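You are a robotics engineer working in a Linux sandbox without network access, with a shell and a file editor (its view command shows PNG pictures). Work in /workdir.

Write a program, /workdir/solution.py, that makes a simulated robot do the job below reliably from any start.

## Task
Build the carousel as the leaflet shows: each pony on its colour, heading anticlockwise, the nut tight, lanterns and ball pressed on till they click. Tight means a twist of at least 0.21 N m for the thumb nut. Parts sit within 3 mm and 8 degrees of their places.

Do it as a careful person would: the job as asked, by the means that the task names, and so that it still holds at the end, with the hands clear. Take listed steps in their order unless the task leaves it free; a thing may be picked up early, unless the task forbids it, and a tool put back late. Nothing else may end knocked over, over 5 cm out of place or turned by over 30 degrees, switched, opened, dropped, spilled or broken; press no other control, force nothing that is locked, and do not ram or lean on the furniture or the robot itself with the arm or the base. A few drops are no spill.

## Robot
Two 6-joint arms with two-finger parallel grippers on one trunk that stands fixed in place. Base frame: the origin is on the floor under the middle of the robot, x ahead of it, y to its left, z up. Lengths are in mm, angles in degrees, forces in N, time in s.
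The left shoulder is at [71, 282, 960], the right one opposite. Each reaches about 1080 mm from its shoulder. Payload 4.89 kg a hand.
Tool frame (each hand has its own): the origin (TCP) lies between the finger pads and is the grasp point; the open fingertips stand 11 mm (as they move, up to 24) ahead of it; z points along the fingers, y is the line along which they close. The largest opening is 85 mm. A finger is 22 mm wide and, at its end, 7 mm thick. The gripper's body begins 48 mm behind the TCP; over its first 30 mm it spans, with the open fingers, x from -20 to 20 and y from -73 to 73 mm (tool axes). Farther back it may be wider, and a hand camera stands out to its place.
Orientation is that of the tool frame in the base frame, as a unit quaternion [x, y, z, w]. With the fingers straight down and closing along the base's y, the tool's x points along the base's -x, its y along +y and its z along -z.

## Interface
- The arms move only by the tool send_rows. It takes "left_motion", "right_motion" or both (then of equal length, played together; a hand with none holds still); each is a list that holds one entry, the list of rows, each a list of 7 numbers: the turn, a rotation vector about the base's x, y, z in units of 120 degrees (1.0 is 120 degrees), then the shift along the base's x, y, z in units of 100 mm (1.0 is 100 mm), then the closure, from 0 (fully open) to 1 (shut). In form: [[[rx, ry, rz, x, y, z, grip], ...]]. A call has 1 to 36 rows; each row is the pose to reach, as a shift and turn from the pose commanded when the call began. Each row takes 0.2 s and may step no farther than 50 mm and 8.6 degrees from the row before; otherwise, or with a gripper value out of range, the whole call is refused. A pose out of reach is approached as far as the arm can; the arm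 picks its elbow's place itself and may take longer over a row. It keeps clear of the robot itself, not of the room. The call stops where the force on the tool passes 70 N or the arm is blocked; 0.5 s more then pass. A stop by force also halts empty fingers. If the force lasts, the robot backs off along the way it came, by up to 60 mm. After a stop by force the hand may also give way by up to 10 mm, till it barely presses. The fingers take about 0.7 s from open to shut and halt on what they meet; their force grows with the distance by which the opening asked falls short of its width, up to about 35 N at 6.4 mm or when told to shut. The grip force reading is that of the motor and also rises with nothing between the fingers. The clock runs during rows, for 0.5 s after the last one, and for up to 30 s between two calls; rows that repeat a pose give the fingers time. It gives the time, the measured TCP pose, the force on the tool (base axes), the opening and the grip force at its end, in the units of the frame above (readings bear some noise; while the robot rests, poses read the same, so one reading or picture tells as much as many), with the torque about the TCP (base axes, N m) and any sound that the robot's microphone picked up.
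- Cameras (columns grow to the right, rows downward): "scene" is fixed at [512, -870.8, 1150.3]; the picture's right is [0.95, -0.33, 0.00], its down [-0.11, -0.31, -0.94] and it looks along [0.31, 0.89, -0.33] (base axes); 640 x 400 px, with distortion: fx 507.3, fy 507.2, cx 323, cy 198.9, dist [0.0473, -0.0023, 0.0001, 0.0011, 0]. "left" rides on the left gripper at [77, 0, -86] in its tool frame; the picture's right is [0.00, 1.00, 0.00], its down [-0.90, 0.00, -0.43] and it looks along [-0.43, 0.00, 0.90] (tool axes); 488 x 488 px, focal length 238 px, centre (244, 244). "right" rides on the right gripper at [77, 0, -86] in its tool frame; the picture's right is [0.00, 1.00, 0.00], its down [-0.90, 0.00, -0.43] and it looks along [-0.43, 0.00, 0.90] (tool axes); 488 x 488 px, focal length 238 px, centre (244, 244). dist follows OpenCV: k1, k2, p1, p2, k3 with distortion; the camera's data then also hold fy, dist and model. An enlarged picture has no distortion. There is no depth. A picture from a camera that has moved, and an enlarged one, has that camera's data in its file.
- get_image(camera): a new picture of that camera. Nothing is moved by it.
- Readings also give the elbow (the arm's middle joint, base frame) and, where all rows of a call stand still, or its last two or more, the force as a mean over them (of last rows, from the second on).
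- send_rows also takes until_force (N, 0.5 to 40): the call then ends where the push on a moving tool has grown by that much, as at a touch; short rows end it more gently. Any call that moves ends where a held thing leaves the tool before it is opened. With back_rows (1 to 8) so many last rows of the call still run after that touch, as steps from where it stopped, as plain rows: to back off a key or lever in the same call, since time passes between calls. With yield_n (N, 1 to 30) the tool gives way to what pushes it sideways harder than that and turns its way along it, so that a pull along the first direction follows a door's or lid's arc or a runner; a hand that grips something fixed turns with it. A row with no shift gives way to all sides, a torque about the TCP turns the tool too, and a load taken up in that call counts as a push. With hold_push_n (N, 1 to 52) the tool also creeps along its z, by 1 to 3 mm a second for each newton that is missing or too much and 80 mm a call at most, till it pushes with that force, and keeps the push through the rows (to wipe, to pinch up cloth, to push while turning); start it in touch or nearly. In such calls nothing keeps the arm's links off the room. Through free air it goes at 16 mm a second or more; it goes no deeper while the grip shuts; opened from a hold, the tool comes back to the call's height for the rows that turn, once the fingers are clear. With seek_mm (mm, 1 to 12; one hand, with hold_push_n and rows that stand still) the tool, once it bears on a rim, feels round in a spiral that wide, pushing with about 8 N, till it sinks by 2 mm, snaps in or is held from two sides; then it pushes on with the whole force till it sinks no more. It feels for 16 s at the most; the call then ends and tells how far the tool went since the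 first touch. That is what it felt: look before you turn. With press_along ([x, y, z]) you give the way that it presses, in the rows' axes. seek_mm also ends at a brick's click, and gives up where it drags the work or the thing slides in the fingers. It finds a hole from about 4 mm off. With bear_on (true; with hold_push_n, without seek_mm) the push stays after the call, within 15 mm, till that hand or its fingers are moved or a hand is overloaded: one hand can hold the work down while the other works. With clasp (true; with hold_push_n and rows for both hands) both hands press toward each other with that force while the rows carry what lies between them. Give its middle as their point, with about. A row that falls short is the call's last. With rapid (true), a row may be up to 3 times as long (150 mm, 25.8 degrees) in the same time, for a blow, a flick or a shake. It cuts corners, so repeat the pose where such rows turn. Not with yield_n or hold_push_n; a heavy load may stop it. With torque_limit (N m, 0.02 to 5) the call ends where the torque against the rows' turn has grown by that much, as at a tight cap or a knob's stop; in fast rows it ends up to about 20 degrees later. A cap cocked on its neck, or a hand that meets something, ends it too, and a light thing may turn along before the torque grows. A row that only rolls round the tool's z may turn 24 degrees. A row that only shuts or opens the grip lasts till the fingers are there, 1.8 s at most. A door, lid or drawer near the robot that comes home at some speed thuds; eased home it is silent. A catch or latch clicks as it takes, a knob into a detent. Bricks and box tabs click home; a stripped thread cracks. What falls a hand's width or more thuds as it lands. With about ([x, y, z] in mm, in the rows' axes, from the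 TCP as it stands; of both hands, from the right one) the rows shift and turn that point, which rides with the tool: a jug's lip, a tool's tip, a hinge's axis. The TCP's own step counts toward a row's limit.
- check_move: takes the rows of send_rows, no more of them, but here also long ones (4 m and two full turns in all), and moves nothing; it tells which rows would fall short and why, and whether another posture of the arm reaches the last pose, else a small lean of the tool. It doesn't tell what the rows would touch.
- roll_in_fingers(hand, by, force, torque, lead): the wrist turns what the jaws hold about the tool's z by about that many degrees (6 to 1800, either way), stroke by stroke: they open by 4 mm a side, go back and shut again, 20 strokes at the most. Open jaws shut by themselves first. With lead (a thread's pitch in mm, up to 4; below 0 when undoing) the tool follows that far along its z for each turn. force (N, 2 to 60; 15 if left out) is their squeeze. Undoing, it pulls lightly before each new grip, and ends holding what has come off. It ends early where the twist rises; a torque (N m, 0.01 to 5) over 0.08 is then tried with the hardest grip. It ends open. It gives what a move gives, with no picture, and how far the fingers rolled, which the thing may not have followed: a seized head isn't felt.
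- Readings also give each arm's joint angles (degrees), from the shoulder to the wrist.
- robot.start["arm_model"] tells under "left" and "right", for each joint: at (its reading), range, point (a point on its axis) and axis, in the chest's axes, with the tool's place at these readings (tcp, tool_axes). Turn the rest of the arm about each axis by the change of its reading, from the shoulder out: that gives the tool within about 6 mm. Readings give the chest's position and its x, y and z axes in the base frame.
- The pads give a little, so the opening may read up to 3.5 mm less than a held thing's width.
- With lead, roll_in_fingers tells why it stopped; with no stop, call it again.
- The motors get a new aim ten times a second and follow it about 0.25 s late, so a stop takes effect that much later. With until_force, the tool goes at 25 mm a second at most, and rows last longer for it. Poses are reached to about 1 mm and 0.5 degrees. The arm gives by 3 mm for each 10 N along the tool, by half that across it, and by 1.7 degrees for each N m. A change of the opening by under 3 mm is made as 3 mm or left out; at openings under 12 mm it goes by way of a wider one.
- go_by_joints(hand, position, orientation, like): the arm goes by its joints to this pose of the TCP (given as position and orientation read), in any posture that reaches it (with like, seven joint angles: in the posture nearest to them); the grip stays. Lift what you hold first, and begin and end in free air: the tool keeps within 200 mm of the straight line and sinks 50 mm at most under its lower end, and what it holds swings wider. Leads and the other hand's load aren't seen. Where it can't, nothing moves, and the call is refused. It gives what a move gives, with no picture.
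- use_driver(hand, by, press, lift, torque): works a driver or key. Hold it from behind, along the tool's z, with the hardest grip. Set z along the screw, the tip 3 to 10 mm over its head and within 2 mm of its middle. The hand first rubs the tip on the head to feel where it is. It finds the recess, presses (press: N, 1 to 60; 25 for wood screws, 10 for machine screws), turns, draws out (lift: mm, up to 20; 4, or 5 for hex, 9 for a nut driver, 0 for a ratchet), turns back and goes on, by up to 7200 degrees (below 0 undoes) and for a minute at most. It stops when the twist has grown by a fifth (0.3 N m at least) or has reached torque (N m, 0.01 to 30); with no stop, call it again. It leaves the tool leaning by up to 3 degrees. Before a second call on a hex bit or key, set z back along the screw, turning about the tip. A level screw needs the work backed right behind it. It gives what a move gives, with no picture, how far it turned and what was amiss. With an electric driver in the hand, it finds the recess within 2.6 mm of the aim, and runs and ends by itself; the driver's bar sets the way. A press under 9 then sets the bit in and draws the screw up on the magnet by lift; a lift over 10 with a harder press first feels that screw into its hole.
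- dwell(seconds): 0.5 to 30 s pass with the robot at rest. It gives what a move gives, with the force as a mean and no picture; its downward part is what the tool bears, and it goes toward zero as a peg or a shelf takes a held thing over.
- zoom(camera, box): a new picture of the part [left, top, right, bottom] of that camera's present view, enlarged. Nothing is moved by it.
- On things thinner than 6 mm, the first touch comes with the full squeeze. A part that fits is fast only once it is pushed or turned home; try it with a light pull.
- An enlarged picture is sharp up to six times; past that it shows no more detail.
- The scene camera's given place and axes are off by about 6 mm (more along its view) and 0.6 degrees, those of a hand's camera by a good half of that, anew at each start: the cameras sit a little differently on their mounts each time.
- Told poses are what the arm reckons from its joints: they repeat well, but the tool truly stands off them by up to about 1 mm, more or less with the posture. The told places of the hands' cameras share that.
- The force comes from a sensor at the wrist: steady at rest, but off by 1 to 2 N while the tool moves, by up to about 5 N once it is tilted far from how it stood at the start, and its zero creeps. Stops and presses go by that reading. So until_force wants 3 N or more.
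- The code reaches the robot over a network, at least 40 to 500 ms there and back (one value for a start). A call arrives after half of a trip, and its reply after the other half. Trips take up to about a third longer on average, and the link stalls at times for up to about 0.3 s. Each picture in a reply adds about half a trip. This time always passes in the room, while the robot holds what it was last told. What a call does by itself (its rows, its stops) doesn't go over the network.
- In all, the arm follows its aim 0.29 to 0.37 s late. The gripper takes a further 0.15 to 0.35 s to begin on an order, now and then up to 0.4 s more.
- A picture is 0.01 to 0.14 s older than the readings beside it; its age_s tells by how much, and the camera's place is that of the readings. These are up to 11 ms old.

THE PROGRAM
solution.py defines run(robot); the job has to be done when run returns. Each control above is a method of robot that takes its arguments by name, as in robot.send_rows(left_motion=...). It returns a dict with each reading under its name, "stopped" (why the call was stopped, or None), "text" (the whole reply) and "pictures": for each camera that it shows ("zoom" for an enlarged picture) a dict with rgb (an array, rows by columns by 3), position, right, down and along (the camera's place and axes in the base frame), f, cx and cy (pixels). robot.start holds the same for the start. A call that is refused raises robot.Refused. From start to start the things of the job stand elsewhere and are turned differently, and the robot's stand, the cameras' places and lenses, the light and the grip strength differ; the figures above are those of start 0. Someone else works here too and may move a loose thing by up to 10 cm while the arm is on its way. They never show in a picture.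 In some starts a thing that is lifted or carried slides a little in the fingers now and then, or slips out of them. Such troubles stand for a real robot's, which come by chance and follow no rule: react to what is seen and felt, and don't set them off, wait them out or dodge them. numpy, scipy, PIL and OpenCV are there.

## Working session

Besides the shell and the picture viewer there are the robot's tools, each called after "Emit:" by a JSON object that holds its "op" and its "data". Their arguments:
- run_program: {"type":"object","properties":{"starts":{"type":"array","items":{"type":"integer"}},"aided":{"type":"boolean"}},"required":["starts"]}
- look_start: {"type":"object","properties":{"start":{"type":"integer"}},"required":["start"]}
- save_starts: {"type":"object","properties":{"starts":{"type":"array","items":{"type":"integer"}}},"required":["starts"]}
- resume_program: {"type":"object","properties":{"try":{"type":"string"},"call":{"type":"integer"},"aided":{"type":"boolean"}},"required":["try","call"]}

Start 0 reads:
t: 0.0
left_position: [609.6, 327.7, 1048.8]
left_orientation: [0.0, 1.0, 0.0, 0.0]
left_contact_force: [0.0, 0.0, 0.0]
left_wrist_torque: [0.0, 0.0, 0.0]
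left_width: 85.3
left_grasp_force: 0.0
left_joint angles: [-4.4, 8.0, 0.0, 95.3, 103.3, 90.0, -4.4]
left_elbow: [120.0, 417.9, 1381.0]
right_position: [531.3, -179.7, 1045.7]
right_orientation: [0.001, 1.0, 0.0, 0.0]
right_contact_force: [0.0, 0.0, 0.0]
right_wrist_torque: [0.0, 0.0, 0.0]
right_width: 85.3
right_grasp_force: 0.0
right_joint angles: [12.4, 4.3, 0.0, 99.9, 104.3, 90.0, 12.4]
right_elbow: [90.0, -406.0, 1383.9]
chest position: [0.2, 0.1, 959.9]
chest axes: [[1.0, -0.0004, 0.0], [0.0004, 1.0, 0.0], [0.0, 0.0, 1.0]]
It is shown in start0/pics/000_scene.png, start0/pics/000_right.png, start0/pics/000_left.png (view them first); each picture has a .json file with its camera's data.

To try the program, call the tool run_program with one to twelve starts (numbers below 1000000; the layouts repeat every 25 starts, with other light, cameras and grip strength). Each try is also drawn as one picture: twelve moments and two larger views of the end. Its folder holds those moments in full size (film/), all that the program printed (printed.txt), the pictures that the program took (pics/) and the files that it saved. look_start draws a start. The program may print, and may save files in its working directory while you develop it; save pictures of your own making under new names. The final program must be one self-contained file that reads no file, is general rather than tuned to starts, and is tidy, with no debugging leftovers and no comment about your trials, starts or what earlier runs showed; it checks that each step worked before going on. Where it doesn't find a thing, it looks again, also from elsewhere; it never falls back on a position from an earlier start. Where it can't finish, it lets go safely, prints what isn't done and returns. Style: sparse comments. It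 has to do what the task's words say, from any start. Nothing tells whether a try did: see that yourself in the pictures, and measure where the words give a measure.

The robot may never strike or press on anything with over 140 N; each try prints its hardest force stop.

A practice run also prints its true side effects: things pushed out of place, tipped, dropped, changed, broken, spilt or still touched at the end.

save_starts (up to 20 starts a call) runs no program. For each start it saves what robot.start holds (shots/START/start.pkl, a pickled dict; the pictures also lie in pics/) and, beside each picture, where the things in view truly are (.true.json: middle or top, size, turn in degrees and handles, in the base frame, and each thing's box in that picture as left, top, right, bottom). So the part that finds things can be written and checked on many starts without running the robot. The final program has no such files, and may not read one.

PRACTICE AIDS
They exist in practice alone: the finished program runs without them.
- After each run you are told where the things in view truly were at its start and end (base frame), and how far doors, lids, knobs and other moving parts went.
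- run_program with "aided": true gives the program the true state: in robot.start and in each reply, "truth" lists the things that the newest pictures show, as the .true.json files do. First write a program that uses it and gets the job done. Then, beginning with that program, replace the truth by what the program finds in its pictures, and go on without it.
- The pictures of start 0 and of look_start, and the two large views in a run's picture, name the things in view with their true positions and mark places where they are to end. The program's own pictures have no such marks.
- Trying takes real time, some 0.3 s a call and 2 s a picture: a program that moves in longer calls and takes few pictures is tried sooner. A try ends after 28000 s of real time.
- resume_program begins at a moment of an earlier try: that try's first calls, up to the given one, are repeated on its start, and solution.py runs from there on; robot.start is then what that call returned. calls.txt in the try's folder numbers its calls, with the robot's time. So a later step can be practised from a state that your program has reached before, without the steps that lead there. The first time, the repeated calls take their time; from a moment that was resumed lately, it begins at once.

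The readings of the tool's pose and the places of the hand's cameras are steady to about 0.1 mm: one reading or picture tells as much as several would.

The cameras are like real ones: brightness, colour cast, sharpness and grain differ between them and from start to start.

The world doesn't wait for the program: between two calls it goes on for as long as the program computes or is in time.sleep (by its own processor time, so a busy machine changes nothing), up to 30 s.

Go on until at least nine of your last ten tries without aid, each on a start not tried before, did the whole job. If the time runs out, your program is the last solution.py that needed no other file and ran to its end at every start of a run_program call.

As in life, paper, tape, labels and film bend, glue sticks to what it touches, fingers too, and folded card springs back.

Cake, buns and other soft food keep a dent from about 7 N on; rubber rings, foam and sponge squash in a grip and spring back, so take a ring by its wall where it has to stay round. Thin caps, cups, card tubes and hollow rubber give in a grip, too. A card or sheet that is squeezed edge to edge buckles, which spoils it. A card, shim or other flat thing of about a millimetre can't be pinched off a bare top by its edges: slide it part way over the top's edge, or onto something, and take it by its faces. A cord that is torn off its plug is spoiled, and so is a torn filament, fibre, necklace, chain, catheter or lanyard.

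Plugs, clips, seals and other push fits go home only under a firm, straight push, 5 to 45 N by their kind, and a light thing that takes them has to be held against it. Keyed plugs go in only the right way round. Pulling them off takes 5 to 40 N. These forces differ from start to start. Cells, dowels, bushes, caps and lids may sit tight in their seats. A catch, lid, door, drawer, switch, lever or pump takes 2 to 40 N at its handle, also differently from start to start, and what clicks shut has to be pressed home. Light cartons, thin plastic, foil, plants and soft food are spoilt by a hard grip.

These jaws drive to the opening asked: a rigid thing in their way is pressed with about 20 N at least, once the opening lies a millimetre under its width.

```bash
cd /workdir; ls -laR . | head -50; cat start0/pics/*.json; nproc; free -g; python3 -c "import cv2, scipy, numpy, sys; print(cv2.__version__, scipy.__version__, numpy.__version__, sys.version)"
```

```text
.:
total 16
drwxr-xr-x  4 agent agent 4096 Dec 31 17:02 .
drwxr-xr-x 22 root  root  4096 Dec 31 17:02 ..
drwxr-xr-x  2 agent agent 4096 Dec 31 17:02 pics
drwxr-xr-x  3 agent agent 4096 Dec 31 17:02 start0

./pics:
total 8
drwxr-xr-x 2 agent agent 4096 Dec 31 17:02 .
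drwxr-xr-x 4 agent agent 4096 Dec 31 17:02 ..

./start0:
total 12
drwxr-xr-x 3 agent agent 4096 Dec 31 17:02 .
drwxr-xr-x 4 agent agent 4096 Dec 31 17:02 ..
drwxr-xr-x 2 agent agent 4096 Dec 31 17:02 pics

./start0/pics:
total 1200
drwxr-xr-x 2 agent agent   4096 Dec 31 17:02 .
drwxr-xr-x 3 agent agent   4096 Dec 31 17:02 ..
-rw-r--r-- 1 agent agent    194 Jan  1  1970 000_left.json
-rw-r--r-- 1 agent agent 374012 Jan  1  1970 000_left.png
-rw-r--r-- 1 agent agent    195 Jan  1  1970 000_right.json
-rw-r--r-- 1 agent agent 379566 Jan  1  1970 000_right.png
-rw-r--r-- 1 agent agent    273 Jan  1  1970 000_scene.json
-rw-r--r-- 1 agent agent 450462 Jan  1  1970 000_scene.png
{"position": [532.3, 327.3, 1134.9], "right": [0.0009, 1.0, 0.0002], "down": [0.9025, -0.0008, 0.4307], "along": [0.4307, -0.0002, -0.9025], "f": 237.6, "cx": 244.0, "cy": 244.0, "age_s": 0.025}{"position": [454.4, -179.2, 1131.6], "right": [0.0015, 1.0, 0.0003], "down": [0.9024, -0.0015, 0.4309], "along": [0.4309, -0.0004, -0.9024], "f": 237.6, "cx": 244.0, "cy": 244.0, "age_s": 0.044}{"position": [512.0, -870.8, 1150.3], "right": [0.9453, -0.3262, 0.0], "down": [-0.107, -0.3099, -0.9447], "along": [0.3082, 0.893, -0.3279], "f": 507.3, "cx": 323.0, "cy": 198.9, "fy": 507.2, "dist": [0.0473, -0.0023, 0.0001, 0.0011, 0], "model": "radial", "age_s": 0.061}2
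               total        used        free      shared  buff/cache   available
Mem:               3           0           3           0           0           3
Swap:              0           0           0
4.12.0 1.16.1 2.3.5 3.13.15 (main, Aug  5 2026, 12:25:43) [GCC 15.3.0]
```

View /workdir/start0/pics/000_scene.png

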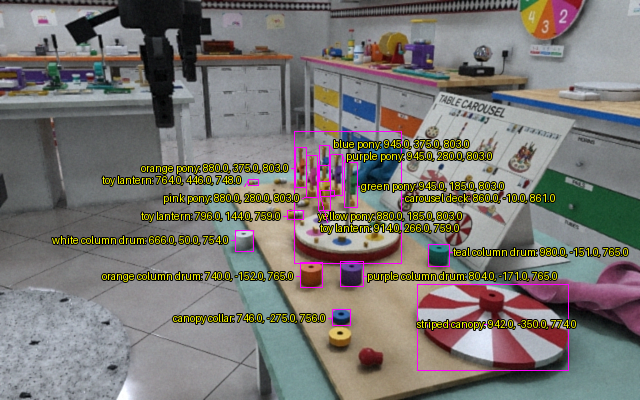

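View /workdir/start0/pics/000_right.png

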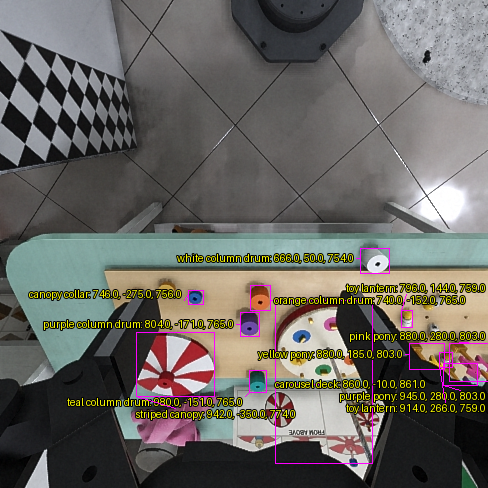

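View /workdir/start0/pics/000_left.png

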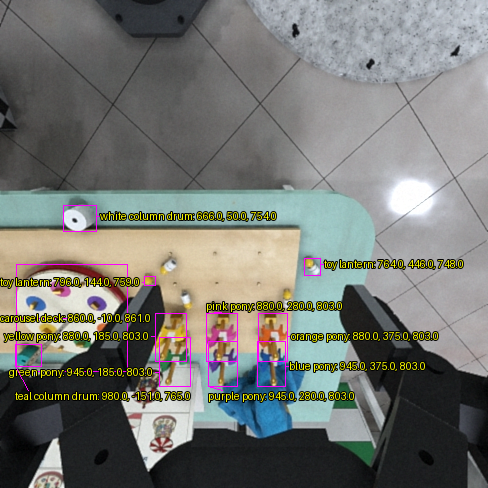

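Emit:
{"op": "save_starts", "data": {"starts": [0,1,2,3,4,5,6,7,8,9,10,11,12]}}

```text
shots/0: start.pkl, pics/000_scene.true.json, pics/000_right.true.json, pics/000_left.true.json
shots/1: start.pkl, pics/000_scene.true.json, pics/000_right.true.json, pics/000_left.true.json
shots/2: start.pkl, pics/000_scene.true.json, pics/000_right.true.json, pics/000_left.true.json
shots/3: start.pkl, pics/000_scene.true.json, pics/000_right.true.json, pics/000_left.true.json
shots/4: start.pkl, pics/000_scene.true.json, pics/000_right.true.json, pics/000_left.true.json
shots/5: start.pkl, pics/000_scene.true.json, pics/000_right.true.json, pics/000_left.true.json
shots/6: start.pkl, pics/000_scene.true.json, pics/000_right.true.json, pics/000_left.true.json
shots/7: start.pkl, pics/000_scene.true.json, pics/000_right.true.json, pics/000_left.true.json
shots/8: start.pkl, pics/000_scene.true.json, pics/000_right.true.json, pics/000_left.true.json
shots/9: start.pkl, pics/000_scene.true.json, pics/000_right.true.json, pics/000_left.true.json
shots/10: start.pkl, pics/000_scene.true.json, pics/000_right.true.json, pics/000_left.true.json
shots/11: start.pkl, pics/000_scene.true.json, pics/000_right.true.json, pics/000_left.true.json
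shots/12: start.pkl, pics/000_scene.true.json, pics/000_right.true.json, pics/000_left.true.json
```

Emit:
{"op": "look_start", "data": {"start": 1}}

```text
t: 0.0
left_position: [520.7, 207.8, 1100.4]
left_orientation: [0.003, 1.0, -0.002, 0.0]
left_contact_force: [0.0, 0.0, 0.0]
left_wrist_torque: [0.0, 0.0, 0.0]
left_width: 85.1
left_grasp_force: 0.1
left_joint angles: [9.3, -0.1, 0.0, 96.4, 96.2, 89.8, 9.1]
left_elbow: [58.0, 413.1, 1385.0]
right_position: [619.6, -313.0, 1007.7]
right_orientation: [0.0, 1.0, 0.0, 0.0]
right_contact_force: [0.0, 0.0, 0.0]
right_wrist_torque: [0.0, 0.0, 0.0]
right_width: 85.1
right_grasp_force: 0.1
right_joint angles: [-2.8, 11.3, 0.0, 97.6, 108.9, 90.0, -2.8]
right_elbow: [142.9, -417.1, 1377.0]
chest position: [0.0, 0.0, 960.0]
chest axes: [[1.0, -0.0004, 0.0], [0.0004, 1.0, 0.0], [0.0, 0.0, 1.0]]
pictures: runs/002_start1/pics/000_scene.png, runs/002_start1/pics/000_right.png, runs/002_start1/pics/000_left.png
```

```bash
cd /workdir; ls -R shots/0; cat shots/0/pics/000_scene.true.json; echo; python3 -c "
import pickle
d=pickle.load(open('shots/0/start.pkl','rb'))
for k,v in d.items():
    if k=='pictures':
        for c,p in v.items(): print(c,{a:(b if a!='rgb' else b.shape) for a,b in p.items()})
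    else: print(k,repr(v))
"
```

```text
shots/0:
pics
start.pkl

shots/0/pics:
000_left.json
000_left.png
000_left.true.json
000_right.json
000_right.png
000_right.true.json
000_scene.json
000_scene.png
000_scene.true.json
{"time_s": 0.0, "things": [{"name": "carousel deck", "centre": [860.0, -10.0, 861.0], "size": [210.0, 210.0, 220.0], "yaw": -90.0, "tilt": 0, "foot_top_z": [751.0, 971.0], "box": [294, 131, 401, 263]}, {"name": "pink pony", "centre": [880.0, 280.0, 803.0], "size": [56.0, 15.0, 104.0], "yaw": -90.0, "tilt": 0, "foot_top_z": [751.0, 855.0], "box": [306, 155, 317, 197]}, {"name": "blue pony", "centre": [945.0, 375.0, 803.0], "size": [56.0, 15.0, 104.0], "yaw": -90.0, "tilt": 0, "foot_top_z": [751.0, 855.0], "box": [319, 145, 329, 181]}, {"name": "yellow pony", "centre": [880.0, 185.0, 803.0], "size": [56.0, 15.0, 104.0], "yaw": -90.0, "tilt": 0, "foot_top_z": [751.0, 855.0], "box": [318, 165, 330, 210]}, {"name": "green pony", "centre": [945.0, 185.0, 803.0], "size": [56.0, 15.0, 104.0], "yaw": -90.0, "tilt": 0, "foot_top_z": [751.0, 855.0], "box": [344, 162, 357, 207]}, {"name": "orange pony", "centre": [880.0, 375.0, 803.0], "size": [56.0, 15.0, 104.0], "yaw": -90.0, "tilt": 0, "foot_top_z": [751.0, 855.0], "box": [295, 147, 306, 187]}, {"name": "purple pony", "centre": [945.0, 280.0, 803.0], "size": [56.0, 15.0, 104.0], "yaw": -90.0, "tilt": 0, "foot_top_z": [751.0, 855.0], "box": [330, 154, 342, 195]}, {"name": "teal column drum", "centre": [980.0, -151.0, 765.0], "size": [36.0, 34.0, 28.0], "yaw": 165.0, "tilt": 0, "foot_top_z": [751.0, 779.0], "box": [428, 244, 449, 266]}, {"name": "white column drum", "centre": [666.0, 50.0, 754.0], "size": [36.0, 34.0, 28.0], "yaw": 53.0, "tilt": 0, "foot_top_z": [740.0, 768.0], "box": [235, 230, 253, 251]}, {"name":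 "purple column drum", "centre": [804.0, -171.0, 765.0], "size": [36.0, 34.0, 28.0], "yaw": -178.0, "tilt": 0, "foot_top_z": [751.0, 779.0], "box": [340, 261, 363, 286]}, {"name": "orange column drum", "centre": [740.0, -152.0, 765.0], "size": [36.0, 34.0, 28.0], "yaw": 26.0, "tilt": 0, "foot_top_z": [751.0, 779.0], "box": [300, 262, 322, 287]}, {"name": "striped canopy", "centre": [942.0, -350.0, 774.0], "size": [202.0, 202.0, 46.0], "yaw": -4.0, "tilt": 0, "foot_top_z": [751.0, 797.0], "box": [417, 284, 568, 370]}, {"name": "canopy collar", "centre": [746.0, -275.0, 756.0], "size": [26.0, 25.0, 10.0], "yaw": -123.0, "tilt": 0, "foot_top_z": [751.0, 761.0], "box": [332, 309, 350, 325]}, {"name": "toy lantern", "centre": [764.0, 446.0, 748.0], "size": [16.0, 16.0, 34.0], "yaw": -141.0, "tilt": 90, "foot_top_z": [740.0, 756.0], "box": [248, 179, 258, 185]}, {"name": "toy lantern", "centre": [914.0, 266.0, 759.0], "size": [16.0, 16.0, 34.0], "yaw": 177.0, "tilt": 90, "foot_top_z": [751.0, 767.0], "box": [320, 190, 334, 196]}, {"name": "toy lantern", "centre": [796.0, 144.0, 759.0], "size": [16.0, 16.0, 34.0], "yaw": -169.0, "tilt": 90, "foot_top_z": [751.0, 767.0], "box": [287, 210, 303, 219]}]}
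stopped None
text 't: 0.0\nleft_position: [609.6, 327.7, 1048.8]\nleft_orientation: [0.0, 1.0, 0.0, 0.0]\nleft_contact_force: [0.0, 0.0, 0.0]\nleft_wrist_torque: [0.0, 0.0, 0.0]\nleft_width: 85.3\nleft_grasp_force: 0.0\nleft_joint angles: [-4.4, 8.0, 0.0, 95.3, 103.3, 90.0, -4.4]\nleft_elbow: [120.0, 417.9, 1381.0]\nright_position: [531.3, -179.7, 1045.7]\nright_orientation: [0.001, 1.0, 0.0, 0.0]\nright_contact_force: [0.0, 0.0, 0.0]\nright_wrist_torque: [0.0, 0.0, 0.0]\nright_width: 85.3\nright_grasp_force: 0.0\nright_joint angles: [12.4, 4.3, 0.0, 99.9, 104.3, 90.0, 12.4]\nright_elbow: [90.0, -406.0, 1383.9]\nchest position: [0.2, 0.1, 959.9]\nchest axes: [[1.0, -0.0004, 0.0], [0.0004, 1.0, 0.0], [0.0, 0.0, 1.0]]'
t 0.0
left_position [609.6, 327.7, 1048.8]
left_orientation [0.0, 1.0, 0.0, 0.0]
left_contact_force [0.0, 0.0, 0.0]
left_wrist_torque [0.0, 0.0, 0.0]
left_width 85.3
left_grasp_force 0.0
left_joint angles [-4.4, 8.0, 0.0, 95.3, 103.3, 90.0, -4.4]
left_elbow [120.0, 417.9, 1381.0]
right_position [531.3, -179.7, 1045.7]
right_orientation [0.001, 1.0, 0.0, 0.0]
right_contact_force [0.0, 0.0, 0.0]
right_wrist_torque [0.0, 0.0, 0.0]
right_width 85.3
right_grasp_force 0.0
right_joint angles [12.4, 4.3, 0.0, 99.9, 104.3, 90.0, 12.4]
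right_elbow [90.0, -406.0, 1383.9]
chest position [0.2, 0.1, 959.9]
chest axes [[1.0, -0.0004, 0.0], [0.0004, 1.0, 0.0], [0.0, 0.0, 1.0]]
scene {'position': array([ 512. , -870.8, 1150.3]), 'right': array([ 0.9453, -0.3262,  0.    ]), 'down': array([-0.107 , -0.3099, -0.9447]), 'along': array([ 0.3082,  0.893 , -0.3279]), 'f': 507.3, 'cx': 323.0, 'cy': 198.9, 'fy': 507.2, 'dist': array([ 0.0473, -0.0023,  0.0001,  0.0011,  0.    ]), 'model': 'radial', 'age_s': 0.061, 'rgb': (400, 640, 3)}
right {'position': array([ 454.4, -179.2, 1131.6]), 'right': array([1.5e-03, 1.0e+00, 3.0e-04]), 'down': array([ 0.9024, -0.0015,  0.4309]), 'along': array([ 4.309e-01, -4.000e-04, -9.024e-01]), 'f': 237.6, 'cx': 244.0, 'cy': 244.0, 'age_s': 0.044, 'rgb': (488, 488, 3)}
left {'position': array([ 532.3,  327.3, 1134.9]), 'right': array([9.e-04, 1.e+00, 2.e-04]), 'down': array([ 9.025e-01, -8.000e-04,  4.307e-01]), 'along': array([ 4.307e-01, -2.000e-04, -9.025e-01]), 'f': 237.6, 'cx': 244.0, 'cy': 244.0, 'age_s': 0.025, 'rgb': (488, 488, 3)}
arm_model {'left': {'at': [-4.38, 8.02, 0.0, 95.25, 103.29, 89.99, -4.38], 'range': [[-170.0, 170.0], [-95.0, 112.0], [0.0, 0.0], [2.0, 164.0], [-66.0, 273.0], [-170.0, 170.0], [-175.0, 175.0]], 'point': [[60.0, 420.0, 0.0], [70.5, 282.4, 0.0], [70.5, 282.4, 0.0], [119.7, 417.6, 420.8], [500.1, 446.7, 330.8], [509.8, 320.1, 330.8], [609.5, 327.7, 230.8]], 'axis': [[0.0, 0.0, -1.0], [-0.0764, 0.9971, 0.0], [0.0, 0.0, 0.0], [-0.0764, 0.9971, 0.0], [0.0764, -0.9971, 0.0], [0.9971, 0.0764, 0.0002], [-0.0002, 0.0001, 1.0]], 'slides': [False, False, False, False, False, False, False], 'tcp': [609.6, 327.7, 88.8], 'tool_axes': [[-1.0, 0.0, -0.0002], [0.0, 1.0, -0.0001], [0.0002, -0.0001, -1.0]]}, 'right': {'at': [12.37, 4.31, 0.0, 99.92, 104.26, 89.99, 12.4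], 'range': [[-170.0, 170.0], [-95.0, 112.0], [0.0, 0.0], [2.0, 164.0], [-66.0, 273.0], [-170.0, 170.0], [-175.0, 175.0]], 'point': [[60.0, -420.0, 0.0], [30.4, -285.2, 0.0], [30.4, -285.2, 0.0], [89.7, -406.3, 423.8], [460.8, -324.9, 327.4], [433.6, -200.9, 327.4], [531.4, -179.4, 227.5]], 'axis': [[0.0, 0.0, 1.0], [-0.2142, 0.9768, 0.0], [0.0, 0.0, 0.0], [-0.2142, 0.9768, 0.0], [0.2142, -0.9768, 0.0], [-0.9768, -0.2142, -0.0005], [0.0004, 0.0003, -1.0]], 'slides': [False, False, False, False, False, False, False], 'tcp': [531.4, -179.4, 85.4], 'tool_axes': [[-1.0, 0.0006, -0.0004], [0.0006, 1.0, 0.0003], [0.0004, 0.0003, -1.0]]}}
```

View /workdir/runs/002_start1/pics/000_scene.png

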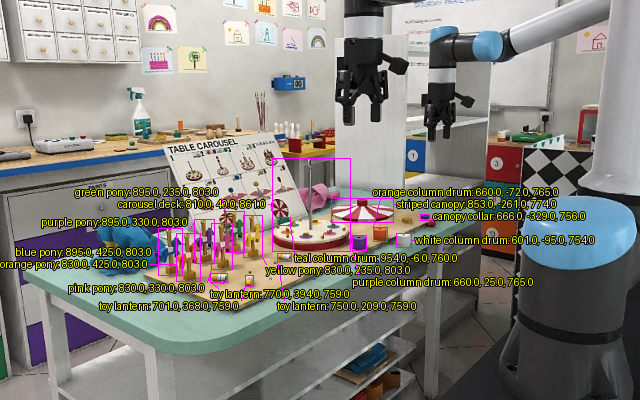

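Emit:
{"op": "save_starts", "data": {"starts": [13,14,15,16,17,18,19,20,21,22,23,24]}}

```text
shots/13: start.pkl, pics/000_scene.true.json, pics/000_right.true.json, pics/000_left.true.json
shots/14: start.pkl, pics/000_scene.true.json, pics/000_right.true.json, pics/000_left.true.json
shots/15: start.pkl, pics/000_scene.true.json, pics/000_right.true.json, pics/000_left.true.json
shots/16: start.pkl, pics/000_scene.true.json, pics/000_right.true.json, pics/000_left.true.json
shots/17: start.pkl, pics/000_scene.true.json, pics/000_right.true.json, pics/000_left.true.json
shots/18: start.pkl, pics/000_scene.true.json, pics/000_right.true.json, pics/000_left.true.json
shots/19: start.pkl, pics/000_scene.true.json, pics/000_right.true.json, pics/000_left.true.json
shots/20: start.pkl, pics/000_scene.true.json, pics/000_right.true.json, pics/000_left.true.json
shots/21: start.pkl, pics/000_scene.true.json, pics/000_right.true.json, pics/000_left.true.json
shots/22: start.pkl, pics/000_scene.true.json, pics/000_right.true.json, pics/000_left.true.json
shots/23: start.pkl, pics/000_scene.true.json, pics/000_right.true.json, pics/000_left.true.json
shots/24: start.pkl, pics/000_scene.true.json, pics/000_right.true.json, pics/000_left.true.json
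```

```bash
cd /workdir; cat > tab.py <<'E'
import json,glob,pickle,sys
for s in map(int,sys.argv[1:]):
    seen={}
    for c in ['scene','left','right']:
        for t in json.load(open(f'shots/{s}/pics/000_{c}.true.json'))['things']:
            seen[(t['name'],tuple(t.get('centre',t.get('top',[]))))]=t
    d=pickle.load(open(f'shots/{s}/start.pkl','rb'))
    print('== start',s,'scene',d['scene']['position'],d['scene']['f'],d['left_position'],d['right_position'])
    for k in sorted(seen):
        t=dict(seen[k]); t.pop('box')
        print('  ',t.pop('name'),*[f'{v}' for a,v in t.items()])
E
python3 tab.py 0 1 2 3 4 5
```

```text
Traceback (most recent call last):
  File "/workdir/tab.py", line 8, in <module>
    print('== start',s,'scene',d['scene']['position'],d['scene']['f'],d['left_position'],d['right_position'])
                               ~^^^^^^^^^
KeyError: 'scene'
```

```bash
cd /workdir; sed -i "s/d\['scene'\]/d['pictures']['scene']/g" tab.py; python3 tab.py 0 1 2 3 4 5
```

```text
== start 0 scene [ 512.  -870.8 1150.3] 507.3 [609.6, 327.7, 1048.8] [531.3, -179.7, 1045.7]Traceback (most recent call last):
  File "/workdir/tab.py", line 10, in <module>
    t=dict(seen[k]); t.pop('box')
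                     ~~~~~^^^^^^^
KeyError: 'box'
```

```bash
cd /workdir; sed -i "s/t.pop('box')/t.pop('box',0)/g" tab.py; python3 tab.py 0 1 2 3 4 5; cat shots/0/pics/000_right.true.json
```

```text
== start 0 scene [ 512.  -870.8 1150.3] 507.3 [609.6, 327.7, 1048.8] [531.3, -179.7, 1045.7]
   blue pony [945.0, 375.0, 803.0] [56.0, 15.0, 104.0] -90.0 0 [751.0, 855.0]
   canopy collar [746.0, -275.0, 756.0] [26.0, 25.0, 10.0] -123.0 0 [751.0, 761.0]
   carousel deck [860.0, -10.0, 861.0] [210.0, 210.0, 220.0] -90.0 0 [751.0, 971.0]
   green pony [945.0, 185.0, 803.0] [56.0, 15.0, 104.0] -90.0 0 [751.0, 855.0]
   orange column drum [740.0, -152.0, 765.0] [36.0, 34.0, 28.0] 26.0 0 [751.0, 779.0]
   orange pony [880.0, 375.0, 803.0] [56.0, 15.0, 104.0] -90.0 0 [751.0, 855.0]
   pink pony [880.0, 280.0, 803.0] [56.0, 15.0, 104.0] -90.0 0 [751.0, 855.0]
   purple column drum [804.0, -171.0, 765.0] [36.0, 34.0, 28.0] -178.0 0 [751.0, 779.0]
   purple pony [945.0, 280.0, 803.0] [56.0, 15.0, 104.0] -90.0 0 [751.0, 855.0]
   striped canopy [942.0, -350.0, 774.0] [202.0, 202.0, 46.0] -4.0 0 [751.0, 797.0]
   teal column drum [980.0, -151.0, 765.0] [36.0, 34.0, 28.0] 165.0 0 [751.0, 779.0]
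   toy lantern [764.0, 446.0, 748.0] [16.0, 16.0, 34.0] -141.0 90 [740.0, 756.0]
   toy lantern [796.0, 144.0, 759.0] [16.0, 16.0, 34.0] -169.0 90 [751.0, 767.0]
   toy lantern [914.0, 266.0, 759.0] [16.0, 16.0, 34.0] 177.0 90 [751.0, 767.0]
   white column drum [666.0, 50.0, 754.0] [36.0, 34.0, 28.0] 53.0 0 [740.0, 768.0]
   yellow pony [880.0, 185.0, 803.0] [56.0, 15.0, 104.0] -90.0 0 [751.0, 855.0]
== start 1 scene [-102.3 1084.1 1183.1] 530.2 [520.7, 207.8, 1100.4] [619.6, -313.0, 1007.7]
   blue pony [895.0, 425.0, 803.0] [56.0, 15.0, 104.0] -90.0 0 [751.0, 855.0]
   canopy collar [666.0, -329.0, 756.0] [26.0, 25.0, 10.0] -83.0 0 [751.0, 761.0]
   carousel deck [810.0, 40.0, 861.0] [210.0, 210.0, 220.0] -90.0 0 [751.0, 971.0]
   green pony [895.0, 235.0, 803.0] [56.0, 15.0, 104.0] -90.0 0 [751.0, 855.0]
   orange column drum [660.0, -72.0, 765.0] [36.0, 34.0, 28.0] 93.0 0 [751.0, 779.0]
   orange pony [830.0, 425.0, 803.0] [56.0, 15.0, 104.0] -90.0 0 [751.0, 855.0]
   pink pony [830.0, 330.0, 803.0] [56.0, 15.0, 104.0] -90.0 0 [751.0, 855.0]
   purple column drum [660.0, 25.0, 765.0] [36.0, 34.0, 28.0] -73.0 0 [751.0, 779.0]
   purple pony [895.0, 330.0, 803.0] [56.0, 15.0, 104.0] -90.0 0 [751.0, 855.0]
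   striped canopy [853.0, -261.0, 774.0] [202.0, 202.0, 46.0] 88.0 0 [751.0, 797.0]
   teal column drum [954.0, -6.0, 760.0] [36.0, 34.0, 28.0] -180.0 24 [740.0, 780.0]
   toy lantern [701.0, 368.0, 759.0] [16.0, 16.0, 34.0] 41.0 89 [749.0, 769.0]
   toy lantern [750.0, 209.0, 759.0] [16.0, 16.0, 34.0] -74.0 90 [750.0, 768.0]
   toy lantern [770.0, 394.0, 759.0] [16.0, 16.0, 34.0] -59.0 89 [749.0, 769.0]
   white column drum [601.0, -95.0, 754.0] [36.0, 34.0, 28.0] 18.0 0 [740.0, 768.0]
   yellow pony [830.0, 235.0, 803.0] [56.0, 15.0, 104.0] -90.0 0 [751.0, 855.0]
== start 2 scene [  232.4 -1150.5  1388.2] 530.2 [530.8, 292.2, 1048.9] [528.3, -188.3, 1081.9]
   blue pony [892.0, 427.0, 803.0] [56.0, 15.0, 104.0] -89.0 0 [751.0, 855.0]
   canopy collar [683.0, -207.0, 756.0] [26.0, 25.0, 10.0] -89.0 0 [751.0, 761.0]
   carousel deck [814.0, 41.0, 861.0] [210.0, 210.0, 220.0] -89.0 0 [751.0, 971.0]
   green pony [895.0, 237.0, 803.0] [56.0, 15.0, 104.0] -89.0 0 [751.0, 855.0]
   orange column drum [661.0, 95.0, 765.0] [36.0, 34.0, 28.0] -118.0 0 [751.0, 779.0]
   orange pony [827.0, 426.0, 803.0] [56.0, 15.0, 104.0] -89.0 0 [751.0, 855.0]
   pink pony [829.0, 331.0, 803.0] [56.0, 15.0, 104.0] -89.0 0 [751.0, 855.0]
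   purple column drum [884.0, -117.0, 765.0] [36.0, 34.0, 28.0] 84.0 0 [751.0, 779.0]
   purple pony [894.0, 332.0, 803.0] [56.0, 15.0, 104.0] -89.0 0 [751.0, 855.0]
   striped canopy [865.0, -345.0, 774.0] [202.0, 202.0, 46.0] -26.0 0 [751.0, 797.0]
   teal column drum [831.0, -121.0, 765.0] [36.0, 34.0, 28.0] -89.0 0 [751.0, 779.0]
   toy lantern [679.0, 272.0, 759.0] [16.0, 16.0, 34.0] 27.0 90 [751.0, 767.0]
   toy lantern [767.0, 486.0, 748.0] [16.0, 16.0, 34.0] -21.0 90 [740.0, 756.0]
   toy lantern [778.0, 213.0, 759.0] [16.0, 16.0, 34.0] 14.0 90 [751.0, 767.0]
   white column drum [668.0, -88.0, 765.0] [36.0, 34.0, 28.0] -61.0 0 [751.0, 779.0]
   yellow pony [830.0, 236.0, 803.0] [56.0, 15.0, 104.0] -89.0 0 [751.0, 855.0]
== start 3 scene [ 291.2  726.5 1277.5] 467.4 [532.9, 174.2, 1095.9] [625.3, -451.5, 1031.4]
   blue pony [895.0, 325.0, 803.0] [56.0, 15.0, 104.0] -90.0 0 [751.0, 855.0]
   canopy collar [701.0, -310.0, 756.0] [26.0, 25.0, 10.0] 105.0 0 [751.0, 761.0]
   carousel deck [810.0, -60.0, 861.0] [210.0, 210.0, 220.0] -90.0 0 [751.0, 971.0]
   green pony [895.0, 135.0, 803.0] [56.0, 15.0, 104.0] -90.0 0 [751.0, 855.0]
   orange column drum [607.0, -163.0, 754.0] [36.0, 34.0, 28.0] 80.0 0 [740.0, 768.0]
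   orange pony [830.0, 325.0, 803.0] [56.0, 15.0, 104.0] -90.0 0 [751.0, 855.0]
   pink pony [830.0, 230.0, 803.0] [56.0, 15.0, 104.0] -90.0 0 [751.0, 855.0]
   purple column drum [673.0, -54.0, 765.0] [36.0, 34.0, 28.0] 1.0 0 [751.0, 779.0]
   purple pony [895.0, 230.0, 803.0] [56.0, 15.0, 104.0] -90.0 0 [751.0, 855.0]
   striped canopy [867.0, -455.0, 774.0] [202.0, 202.0, 46.0] 82.0 0 [751.0, 797.0]
   teal column drum [786.0, -219.0, 765.0] [36.0, 34.0, 28.0] -93.0 0 [751.0, 779.0]
   toy lantern [750.0, 406.0, 748.0] [16.0, 16.0, 34.0] -65.0 90 [740.0, 756.0]
   toy lantern [797.0, 135.0, 759.0] [16.0, 16.0, 34.0] 66.0 90 [751.0, 767.0]
   toy lantern [932.0, 164.0, 759.0] [16.0, 16.0, 34.0] -173.0 90 [751.0, 767.0]
   white column drum [720.0, -227.0, 765.0] [36.0, 34.0, 28.0] -8.0 0 [751.0, 779.0]
   yellow pony [830.0, 135.0, 803.0] [56.0, 15.0, 104.0] -90.0 0 [751.0, 855.0]
== start 4 scene [ 245.   805.2 1282.8] 528.8 [531.8, 175.7, 1078.1] [656.9, -276.6, 1010.5]
   blue pony [945.0, 375.0, 803.0] [56.0, 15.0, 104.0] -90.0 0 [751.0, 855.0]
   canopy collar [684.0, -260.0, 752.0] [26.0, 25.0, 10.0] 90.0 45 [740.0, 765.0]
   carousel deck [860.0, -10.0, 861.0] [210.0, 210.0, 220.0] -90.0 0 [751.0, 971.0]
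   green pony [945.0, 185.0, 803.0] [56.0, 15.0, 104.0] -90.0 0 [751.0, 855.0]
   orange column drum [706.0, -135.0, 765.0] [36.0, 34.0, 28.0] 61.0 0 [751.0, 779.0]
   orange pony [880.0, 375.0, 803.0] [56.0, 15.0, 104.0] -90.0 0 [751.0, 855.0]
   pink pony [880.0, 280.0, 803.0] [56.0, 15.0, 104.0] -90.0 0 [751.0, 855.0]
   purple column drum [894.0, -159.0, 765.0] [36.0, 34.0, 28.0] -49.0 0 [751.0, 779.0]
   purple pony [945.0, 280.0, 803.0] [56.0, 15.0, 104.0] -90.0 0 [751.0, 855.0]
   striped canopy [849.0, -400.0, 774.0] [202.0, 202.0, 46.0] 87.0 0 [751.0, 797.0]
   teal column drum [656.0, 39.0, 757.0] [36.0, 34.0, 28.0] 92.0 90 [735.0, 780.0]
   toy lantern [757.0, 221.0, 759.0] [16.0, 16.0, 34.0] 22.0 89 [749.0, 769.0]
   toy lantern [818.0, 148.0, 759.0] [16.0, 16.0, 34.0] -5.0 90 [749.0, 768.0]
   toy lantern [823.0, 342.0, 759.0] [16.0, 16.0, 34.0] 55.0 90 [750.0, 768.0]
   white column drum [662.0, -70.0, 754.0] [36.0, 34.0, 28.0] -117.0 0 [740.0, 768.0]
   yellow pony [880.0, 185.0, 803.0] [56.0, 15.0, 104.0] -90.0 0 [751.0, 855.0]
== start 5 scene [  67.1 -728.  1264.2] 530.2 [666.8, 249.1, 1063.7] [513.9, -223.0, 1051.4]
   blue pony [895.0, 325.0, 803.0] [56.0, 15.0, 104.0] -90.0 0 [751.0, 855.0]
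   canopy collar [703.0, -375.0, 756.0] [26.0, 25.0, 10.0] 174.0 0 [751.0, 761.0]
   carousel deck [810.0, -60.0, 861.0] [210.0, 210.0, 220.0] -90.0 0 [751.0, 971.0]
   green pony [895.0, 135.0, 803.0] [56.0, 15.0, 104.0] -90.0 0 [751.0, 855.0]
   orange column drum [679.0, 83.0, 765.0] [36.0, 34.0, 28.0] -39.0 0 [751.0, 779.0]
   orange pony [830.0, 325.0, 803.0] [56.0, 15.0, 104.0] -90.0 0 [751.0, 855.0]
   pink pony [830.0, 230.0, 803.0] [56.0, 15.0, 104.0] -90.0 0 [751.0, 855.0]
   purple column drum [655.0, -172.0, 765.0] [36.0, 34.0, 28.0] 67.0 0 [751.0, 779.0]
   purple pony [895.0, 230.0, 803.0] [56.0, 15.0, 104.0] -90.0 0 [751.0, 855.0]
   striped canopy [874.0, -431.0, 774.0] [202.0, 202.0, 46.0] 49.0 0 [751.0, 797.0]
   teal column drum [609.0, 26.0, 754.0] [36.0, 34.0, 28.0] 54.0 0 [740.0, 768.0]
   toy lantern [757.0, 106.0, 759.0] [16.0, 16.0, 34.0] -44.0 90 [749.0, 769.0]
   toy lantern [761.0, 390.0, 748.0] [16.0, 16.0, 34.0] 68.0 90 [739.0, 757.0]
   toy lantern [902.0, 380.0, 753.0] [16.0, 16.0, 34.0] 55.0 125 [734.0, 771.0]
   white column drum [652.0, -116.0, 765.0] [36.0, 34.0, 28.0] 178.0 0 [751.0, 779.0]
   yellow pony [830.0, 135.0, 803.0] [56.0, 15.0, 104.0] -90.0 0 [751.0, 855.0]
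{"time_s": 0.0, "things": [{"name": "carousel deck", "centre": [860.0, -10.0, 861.0], "size": [210.0, 210.0, 220.0], "yaw": -90.0, "tilt": 0, "foot_top_z": [751.0, 971.0], "box": [275, 300, 372, 463]}, {"name": "pink pony", "centre": [880.0, 280.0, 803.0], "size": [56.0, 15.0, 104.0], "yaw": -90.0, "tilt": 0, "foot_top_z": [751.0, 855.0], "box": [449, 343, 488, 381]}, {"name": "blue pony", "centre": [945.0, 375.0, 803.0], "size": [56.0, 15.0, 104.0], "yaw": -90.0, "tilt": 0, "foot_top_z": [751.0, 855.0]}, {"name": "yellow pony", "centre": [880.0, 185.0, 803.0], "size": [56.0, 15.0, 104.0], "yaw": -90.0, "tilt": 0, "foot_top_z": [751.0, 855.0], "box": [409, 343, 444, 369]}, {"name": "green pony", "centre": [945.0, 185.0, 803.0], "size": [56.0, 15.0, 104.0], "yaw": -90.0, "tilt": 0, "foot_top_z": [751.0, 855.0]}, {"name": "orange pony", "centre": [880.0, 375.0, 803.0], "size": [56.0, 15.0, 104.0], "yaw": -90.0, "tilt": 0, "foot_top_z": [751.0, 855.0]}, {"name": "purple pony", "centre": [945.0, 280.0, 803.0], "size": [56.0, 15.0, 104.0], "yaw": -90.0, "tilt": 0, "foot_top_z": [751.0, 855.0], "box": [443, 363, 477, 385]}, {"name": "teal column drum", "centre": [980.0, -151.0, 765.0], "size": [36.0, 34.0, 28.0], "yaw": 165.0, "tilt": 0, "foot_top_z": [751.0, 779.0], "box": [249, 370, 266, 392]}, {"name": "white column drum", "centre": [666.0, 50.0, 754.0], "size": [36.0, 34.0, 28.0], "yaw": 53.0, "tilt": 0, "foot_top_z": [740.0, 768.0], "box": [360, 248, 389, 273]}, {"name": "purple column drum", "centre": [804.0, -171.0, 765.0], "size": [36.0, 34.0, 28.0], "yaw": -178.0, "tilt": 0, "foot_top_z": [751.0, 779.0], "box": [240, 312, 259, 336]}, {"name": "orange column drum", "centre": [740.0, -152.0, 765.0], "size": [36.0, 34.0, 28.0], "yaw": 26.0, "tilt": 0, "foot_top_z": [751.0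, 779.0], "box": [250, 285, 270, 310]}, {"name": "striped canopy", "centre": [942.0, -350.0, 774.0], "size": [202.0, 202.0, 46.0], "yaw": -4.0, "tilt": 0, "foot_top_z": [751.0, 797.0], "box": [136, 332, 214, 396]}, {"name": "canopy collar", "centre": [746.0, -275.0, 756.0], "size": [26.0, 25.0, 10.0], "yaw": -123.0, "tilt": 0, "foot_top_z": [751.0, 761.0], "box": [188, 290, 203, 304]}, {"name": "toy lantern", "centre": [764.0, 446.0, 748.0], "size": [16.0, 16.0, 34.0], "yaw": -141.0, "tilt": 90, "foot_top_z": [740.0, 756.0]}, {"name": "toy lantern", "centre": [914.0, 266.0, 759.0], "size": [16.0, 16.0, 34.0], "yaw": 177.0, "tilt": 90, "foot_top_z": [751.0, 767.0], "box": [439, 352, 452, 367]}, {"name": "toy lantern", "centre": [796.0, 144.0, 759.0], "size": [16.0, 16.0, 34.0], "yaw": -169.0, "tilt": 90, "foot_top_z": [751.0, 767.0], "box": [401, 310, 412, 327]}]}
```

```bash
cd /workdir; cat > tab2.py <<'E'
import json,glob,pickle,sys
for s in map(int,sys.argv[1:]):
    seen={}
    for c in ['scene','left','right']:
        for t in json.load(open(f'shots/{s}/pics/000_{c}.true.json'))['things']:
            seen[(t['name'],tuple(t.get('centre',t.get('top',[]))))]=t
    d=pickle.load(open(f'shots/{s}/start.pkl','rb'))
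    out=[]
    for k in sorted(seen):
        t=seen[k]
        if 'pony' in t['name'] and 'yellow' not in t['name']: continue
        n=t['name'].replace(' column drum','D').replace('toy lantern','L').replace('canopy collar','col').replace('carousel ','').replace('striped ','').replace('yellow pony','yp')
        c=t['centre']
        out.append(f"{n}({c[0]:.0f},{c[1]:.0f},{c[2]:.0f}"+(f" y{t['yaw']:.0f}" if n in('L','deck','yp') or t['tilt'] else '')+(f" T{t['tilt']}" if (t['tilt'] and not(n=='L' and t['tilt'] in(89,90,91))) else '')+")")
    print(s,' '.join(out))
E
python3 tab2.py $(seq 0 24)
cat > solution.py <<'E'
import numpy as np
from PIL import Image
def run(robot):
    print([m for m in dir(robot) if not m.startswith('_')])
    print(robot.start.keys())
    for t in robot.start.get('truth',[]): print(t)
    r=robot.zoom(camera='scene',box=[150,120,310,240])
    print(r.keys(), r['text'], {k:(v if k!='rgb' else v.shape) for k,v in r['pictures']['zoom'].items()})
    r=robot.zoom(camera='scene',box=[160,130,240,210])
    r=robot.zoom(camera='scene',box=[220,130,300,210])
    r=robot.zoom(camera='scene',box=[260,150,360,260])
    r=robot.zoom(camera='scene',box=[150,200,280,300])
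    r=robot.zoom(camera='scene',box=[330,180,440,260])
E
```

```text
0 col(746,-275,756) deck(860,-10,861 y-90) orangeD(740,-152,765) purpleD(804,-171,765) canopy(942,-350,774) tealD(980,-151,765) L(764,446,748 y-141) L(796,144,759 y-169) L(914,266,759 y177) whiteD(666,50,754) yp(880,185,803 y-90)
1 col(666,-329,756) deck(810,40,861 y-90) orangeD(660,-72,765) purpleD(660,25,765) canopy(853,-261,774) tealD(954,-6,760 y-180 T24) L(701,368,759 y41) L(750,209,759 y-74) L(770,394,759 y-59) whiteD(601,-95,754) yp(830,235,803 y-90)
2 col(683,-207,756) deck(814,41,861 y-89) orangeD(661,95,765) purpleD(884,-117,765) canopy(865,-345,774) tealD(831,-121,765) L(679,272,759 y27) L(767,486,748 y-21) L(778,213,759 y14) whiteD(668,-88,765) yp(830,236,803 y-89)
3 col(701,-310,756) deck(810,-60,861 y-90) orangeD(607,-163,754) purpleD(673,-54,765) canopy(867,-455,774) tealD(786,-219,765) L(750,406,748 y-65) L(797,135,759 y66) L(932,164,759 y-173) whiteD(720,-227,765) yp(830,135,803 y-90)
4 col(684,-260,752 y90 T45) deck(860,-10,861 y-90) orangeD(706,-135,765) purpleD(894,-159,765) canopy(849,-400,774) tealD(656,39,757 y92 T90) L(757,221,759 y22) L(818,148,759 y-5) L(823,342,759 y55) whiteD(662,-70,754) yp(880,185,803 y-90)
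5 col(703,-375,756) deck(810,-60,861 y-90) orangeD(679,83,765) purpleD(655,-172,765) canopy(874,-431,774) tealD(609,26,754) L(757,106,759 y-44) L(761,390,748 y68) L(902,380,753 y55 T125) whiteD(652,-116,765) yp(830,135,803 y-90)
6 col(701,-301,756) deck(810,-60,861 y-90) orangeD(626,30,760 y166 T24) purpleD(952,-203,761 y-74 T27) canopy(883,-454,774) tealD(628,-188,761 y61 T29) L(679,396,748 y85) L(776,139,759 y-66) L(786,285,759 y173) whiteD(624,-90,760 y52 T22) yp(830,135,803 y-90)
7 col(684,-109,756) deck(818,137,861 y-90) orangeD(714,-27,765) purpleD(904,-25,765) canopy(843,-249,774) tealD(612,10,757 y-89 T90) L(608,360,748 y23) L(779,297,759 y-38) L(941,384,759 y133) whiteD(652,237,765) yp(837,332,803 y-90)
8 col(660,-219,756) deck(810,40,861 y-90) orangeD(752,-122,765) purpleD(624,-117,760 y0 T22) canopy(872,-321,774) tealD(606,14,754) L(642,256,759 y117) L(700,432,759 y19) L(758,200,759 y-94) whiteD(629,-44,761 y92 T30) yp(830,235,803 y-90)
9 col(862,-363,752 y-43 T40) deck(766,-25,861 y-44) orangeD(742,-259,760 y-30 T23) purpleD(943,-76,765) canopy(1048,-287,774) tealD(809,-223,765) L(427,216,759 y45) L(491,62,759 y40) L(581,70,768 y-44) whiteD(667,-151,765) yp(640,124,803 y-44)
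10 col(623,-293,745) deck(810,40,861 y-90) orangeD(809,-108,765) purpleD(898,-103,765) canopy(861,-326,774) tealD(643,-17,765) L(788,240,759 y146) L(814,486,748 y-33) L(961,368,748 y-3) whiteD(600,-78,754) yp(830,235,803 y-90)
11 col(663,-266,756) deck(810,-10,861 y-90) orangeD(952,-181,760 y85 T27) purpleD(813,-159,765) canopy(879,-406,774) tealD(952,-112,760 y177 T26) L(704,308,759 y34) L(708,384,759 y65) L(825,132,759 y-57) whiteD(624,54,760 y-40 T21) yp(830,185,803 y-90)
12 col(675,-205,756) deck(810,40,861 y-90) orangeD(666,64,765) purpleD(625,-1,760 y63 T23) canopy(843,-340,774) tealD(879,-123,765) L(595,337,748 y-149) L(774,504,748 y-117) L(780,205,759 y-115) whiteD(650,-112,765) yp(830,235,803 y-90)
13 col(644,-336,756) deck(810,-60,861 y-90) orangeD(617,-201,754) purpleD(896,-222,765) canopy(857,-407,774) tealD(824,-222,765) L(761,101,759 y-65) L(790,153,759 y16) L(862,310,759 y-88) whiteD(619,-118,754) yp(830,135,803 y-90)
14 col(621,-397,745) deck(810,-60,861 y-90) orangeD(781,-206,765) purpleD(909,-205,765) canopy(844,-444,774) tealD(606,-17,754) L(654,292,759 y-82) L(780,252,759 y161) L(796,118,759 y-24) whiteD(647,-153,765) yp(830,135,803 y-90)
15 col(664,-275,756) deck(810,-10,861 y-90) orangeD(822,-160,765) purpleD(919,-158,765) canopy(846,-394,774) tealD(605,-160,754) L(605,181,748 y15) L(729,337,759 y6) L(741,148,759 y30) whiteD(649,-45,765) yp(830,185,803 y-90)
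16 col(728,-398,756) deck(810,-60,861 y-90) orangeD(630,-208,761 y74 T31) purpleD(954,-90,760 y175 T24) canopy(899,-444,774) tealD(780,-226,765) L(733,116,759 y-5) L(777,407,748 y35) L(861,179,759 y88) whiteD(626,-123,760 y-48 T24) yp(830,135,803 y-90)
17 col(634,-259,752 y62 T43) deck(810,-10,861 y-90) orangeD(628,30,760 y21 T28) purpleD(931,-159,765) canopy(825,-347,774) tealD(667,-30,765) L(680,389,759 y19) L(798,172,759 y-23) L(936,453,748 y19) whiteD(654,-95,765) yp(830,185,803 y-90)
18 col(701,-350,756) deck(815,-56,861 y-90) orangeD(630,-42,760 y-176 T24) purpleD(706,-212,765) canopy(889,-405,774) tealD(610,-151,757 y81 T90) L(604,304,748 y1) L(681,245,759 y-24) L(742,92,759 y71) whiteD(646,-102,765) yp(835,139,803 y-90)
19 col(744,-261,756) deck(875,-14,861 y-89) orangeD(733,-22,765) purpleD(794,-155,765) canopy(883,-357,774) tealD(892,-176,765) L(779,285,759 y-129) L(819,164,759 y-142) L(848,415,759 y116) whiteD(655,-4,754) yp(892,181,803 y-89)
20 col(675,-205,756) deck(810,40,861 y-90) orangeD(824,-109,765) purpleD(739,-101,765) canopy(896,-288,774) tealD(626,76,760 y-131 T24) L(663,454,759 y-79) L(791,201,759 y31) L(933,490,748 y-137) whiteD(651,-68,765) yp(830,235,803 y-90)
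21 col(675,-305,756) deck(810,-60,861 y-90) orangeD(752,-222,765) purpleD(927,-212,765) canopy(830,-380,774) tealD(647,-72,765) L(726,95,759 y41) L(729,327,759 y2) L(872,398,748 y-135) whiteD(650,-205,765) yp(830,135,803 y-90)
22 col(725,-255,756) deck(860,-10,861 y-90) orangeD(674,90,760 y-82 T22) purpleD(673,-37,759 y50 T21) canopy(880,-330,774) tealD(906,-153,765) L(813,179,759 y-82) L(976,246,759 y5) L(987,449,748 y-127) whiteD(803,-174,765) yp(880,185,803 y-90)
23 col(738,-200,756) deck(860,40,861 y-90) orangeD(706,-66,765) purpleD(1004,-11,760 y82 T24) canopy(913,-324,774) tealD(692,8,765) L(785,484,748 y16) L(863,184,759 y86) L(978,485,748 y1) whiteD(666,110,754) yp(880,235,803 y-90)
24 col(634,-357,752 y-79 T42) deck(810,-10,861 y-90) orangeD(953,-138,760 y94 T25) purpleD(625,-91,760 y94 T24) canopy(823,-389,774) tealD(622,-160,754) L(669,449,748 y45) L(721,323,759 y26) L(782,133,759 y-9) whiteD(652,92,765) yp(830,185,803 y-90)
```

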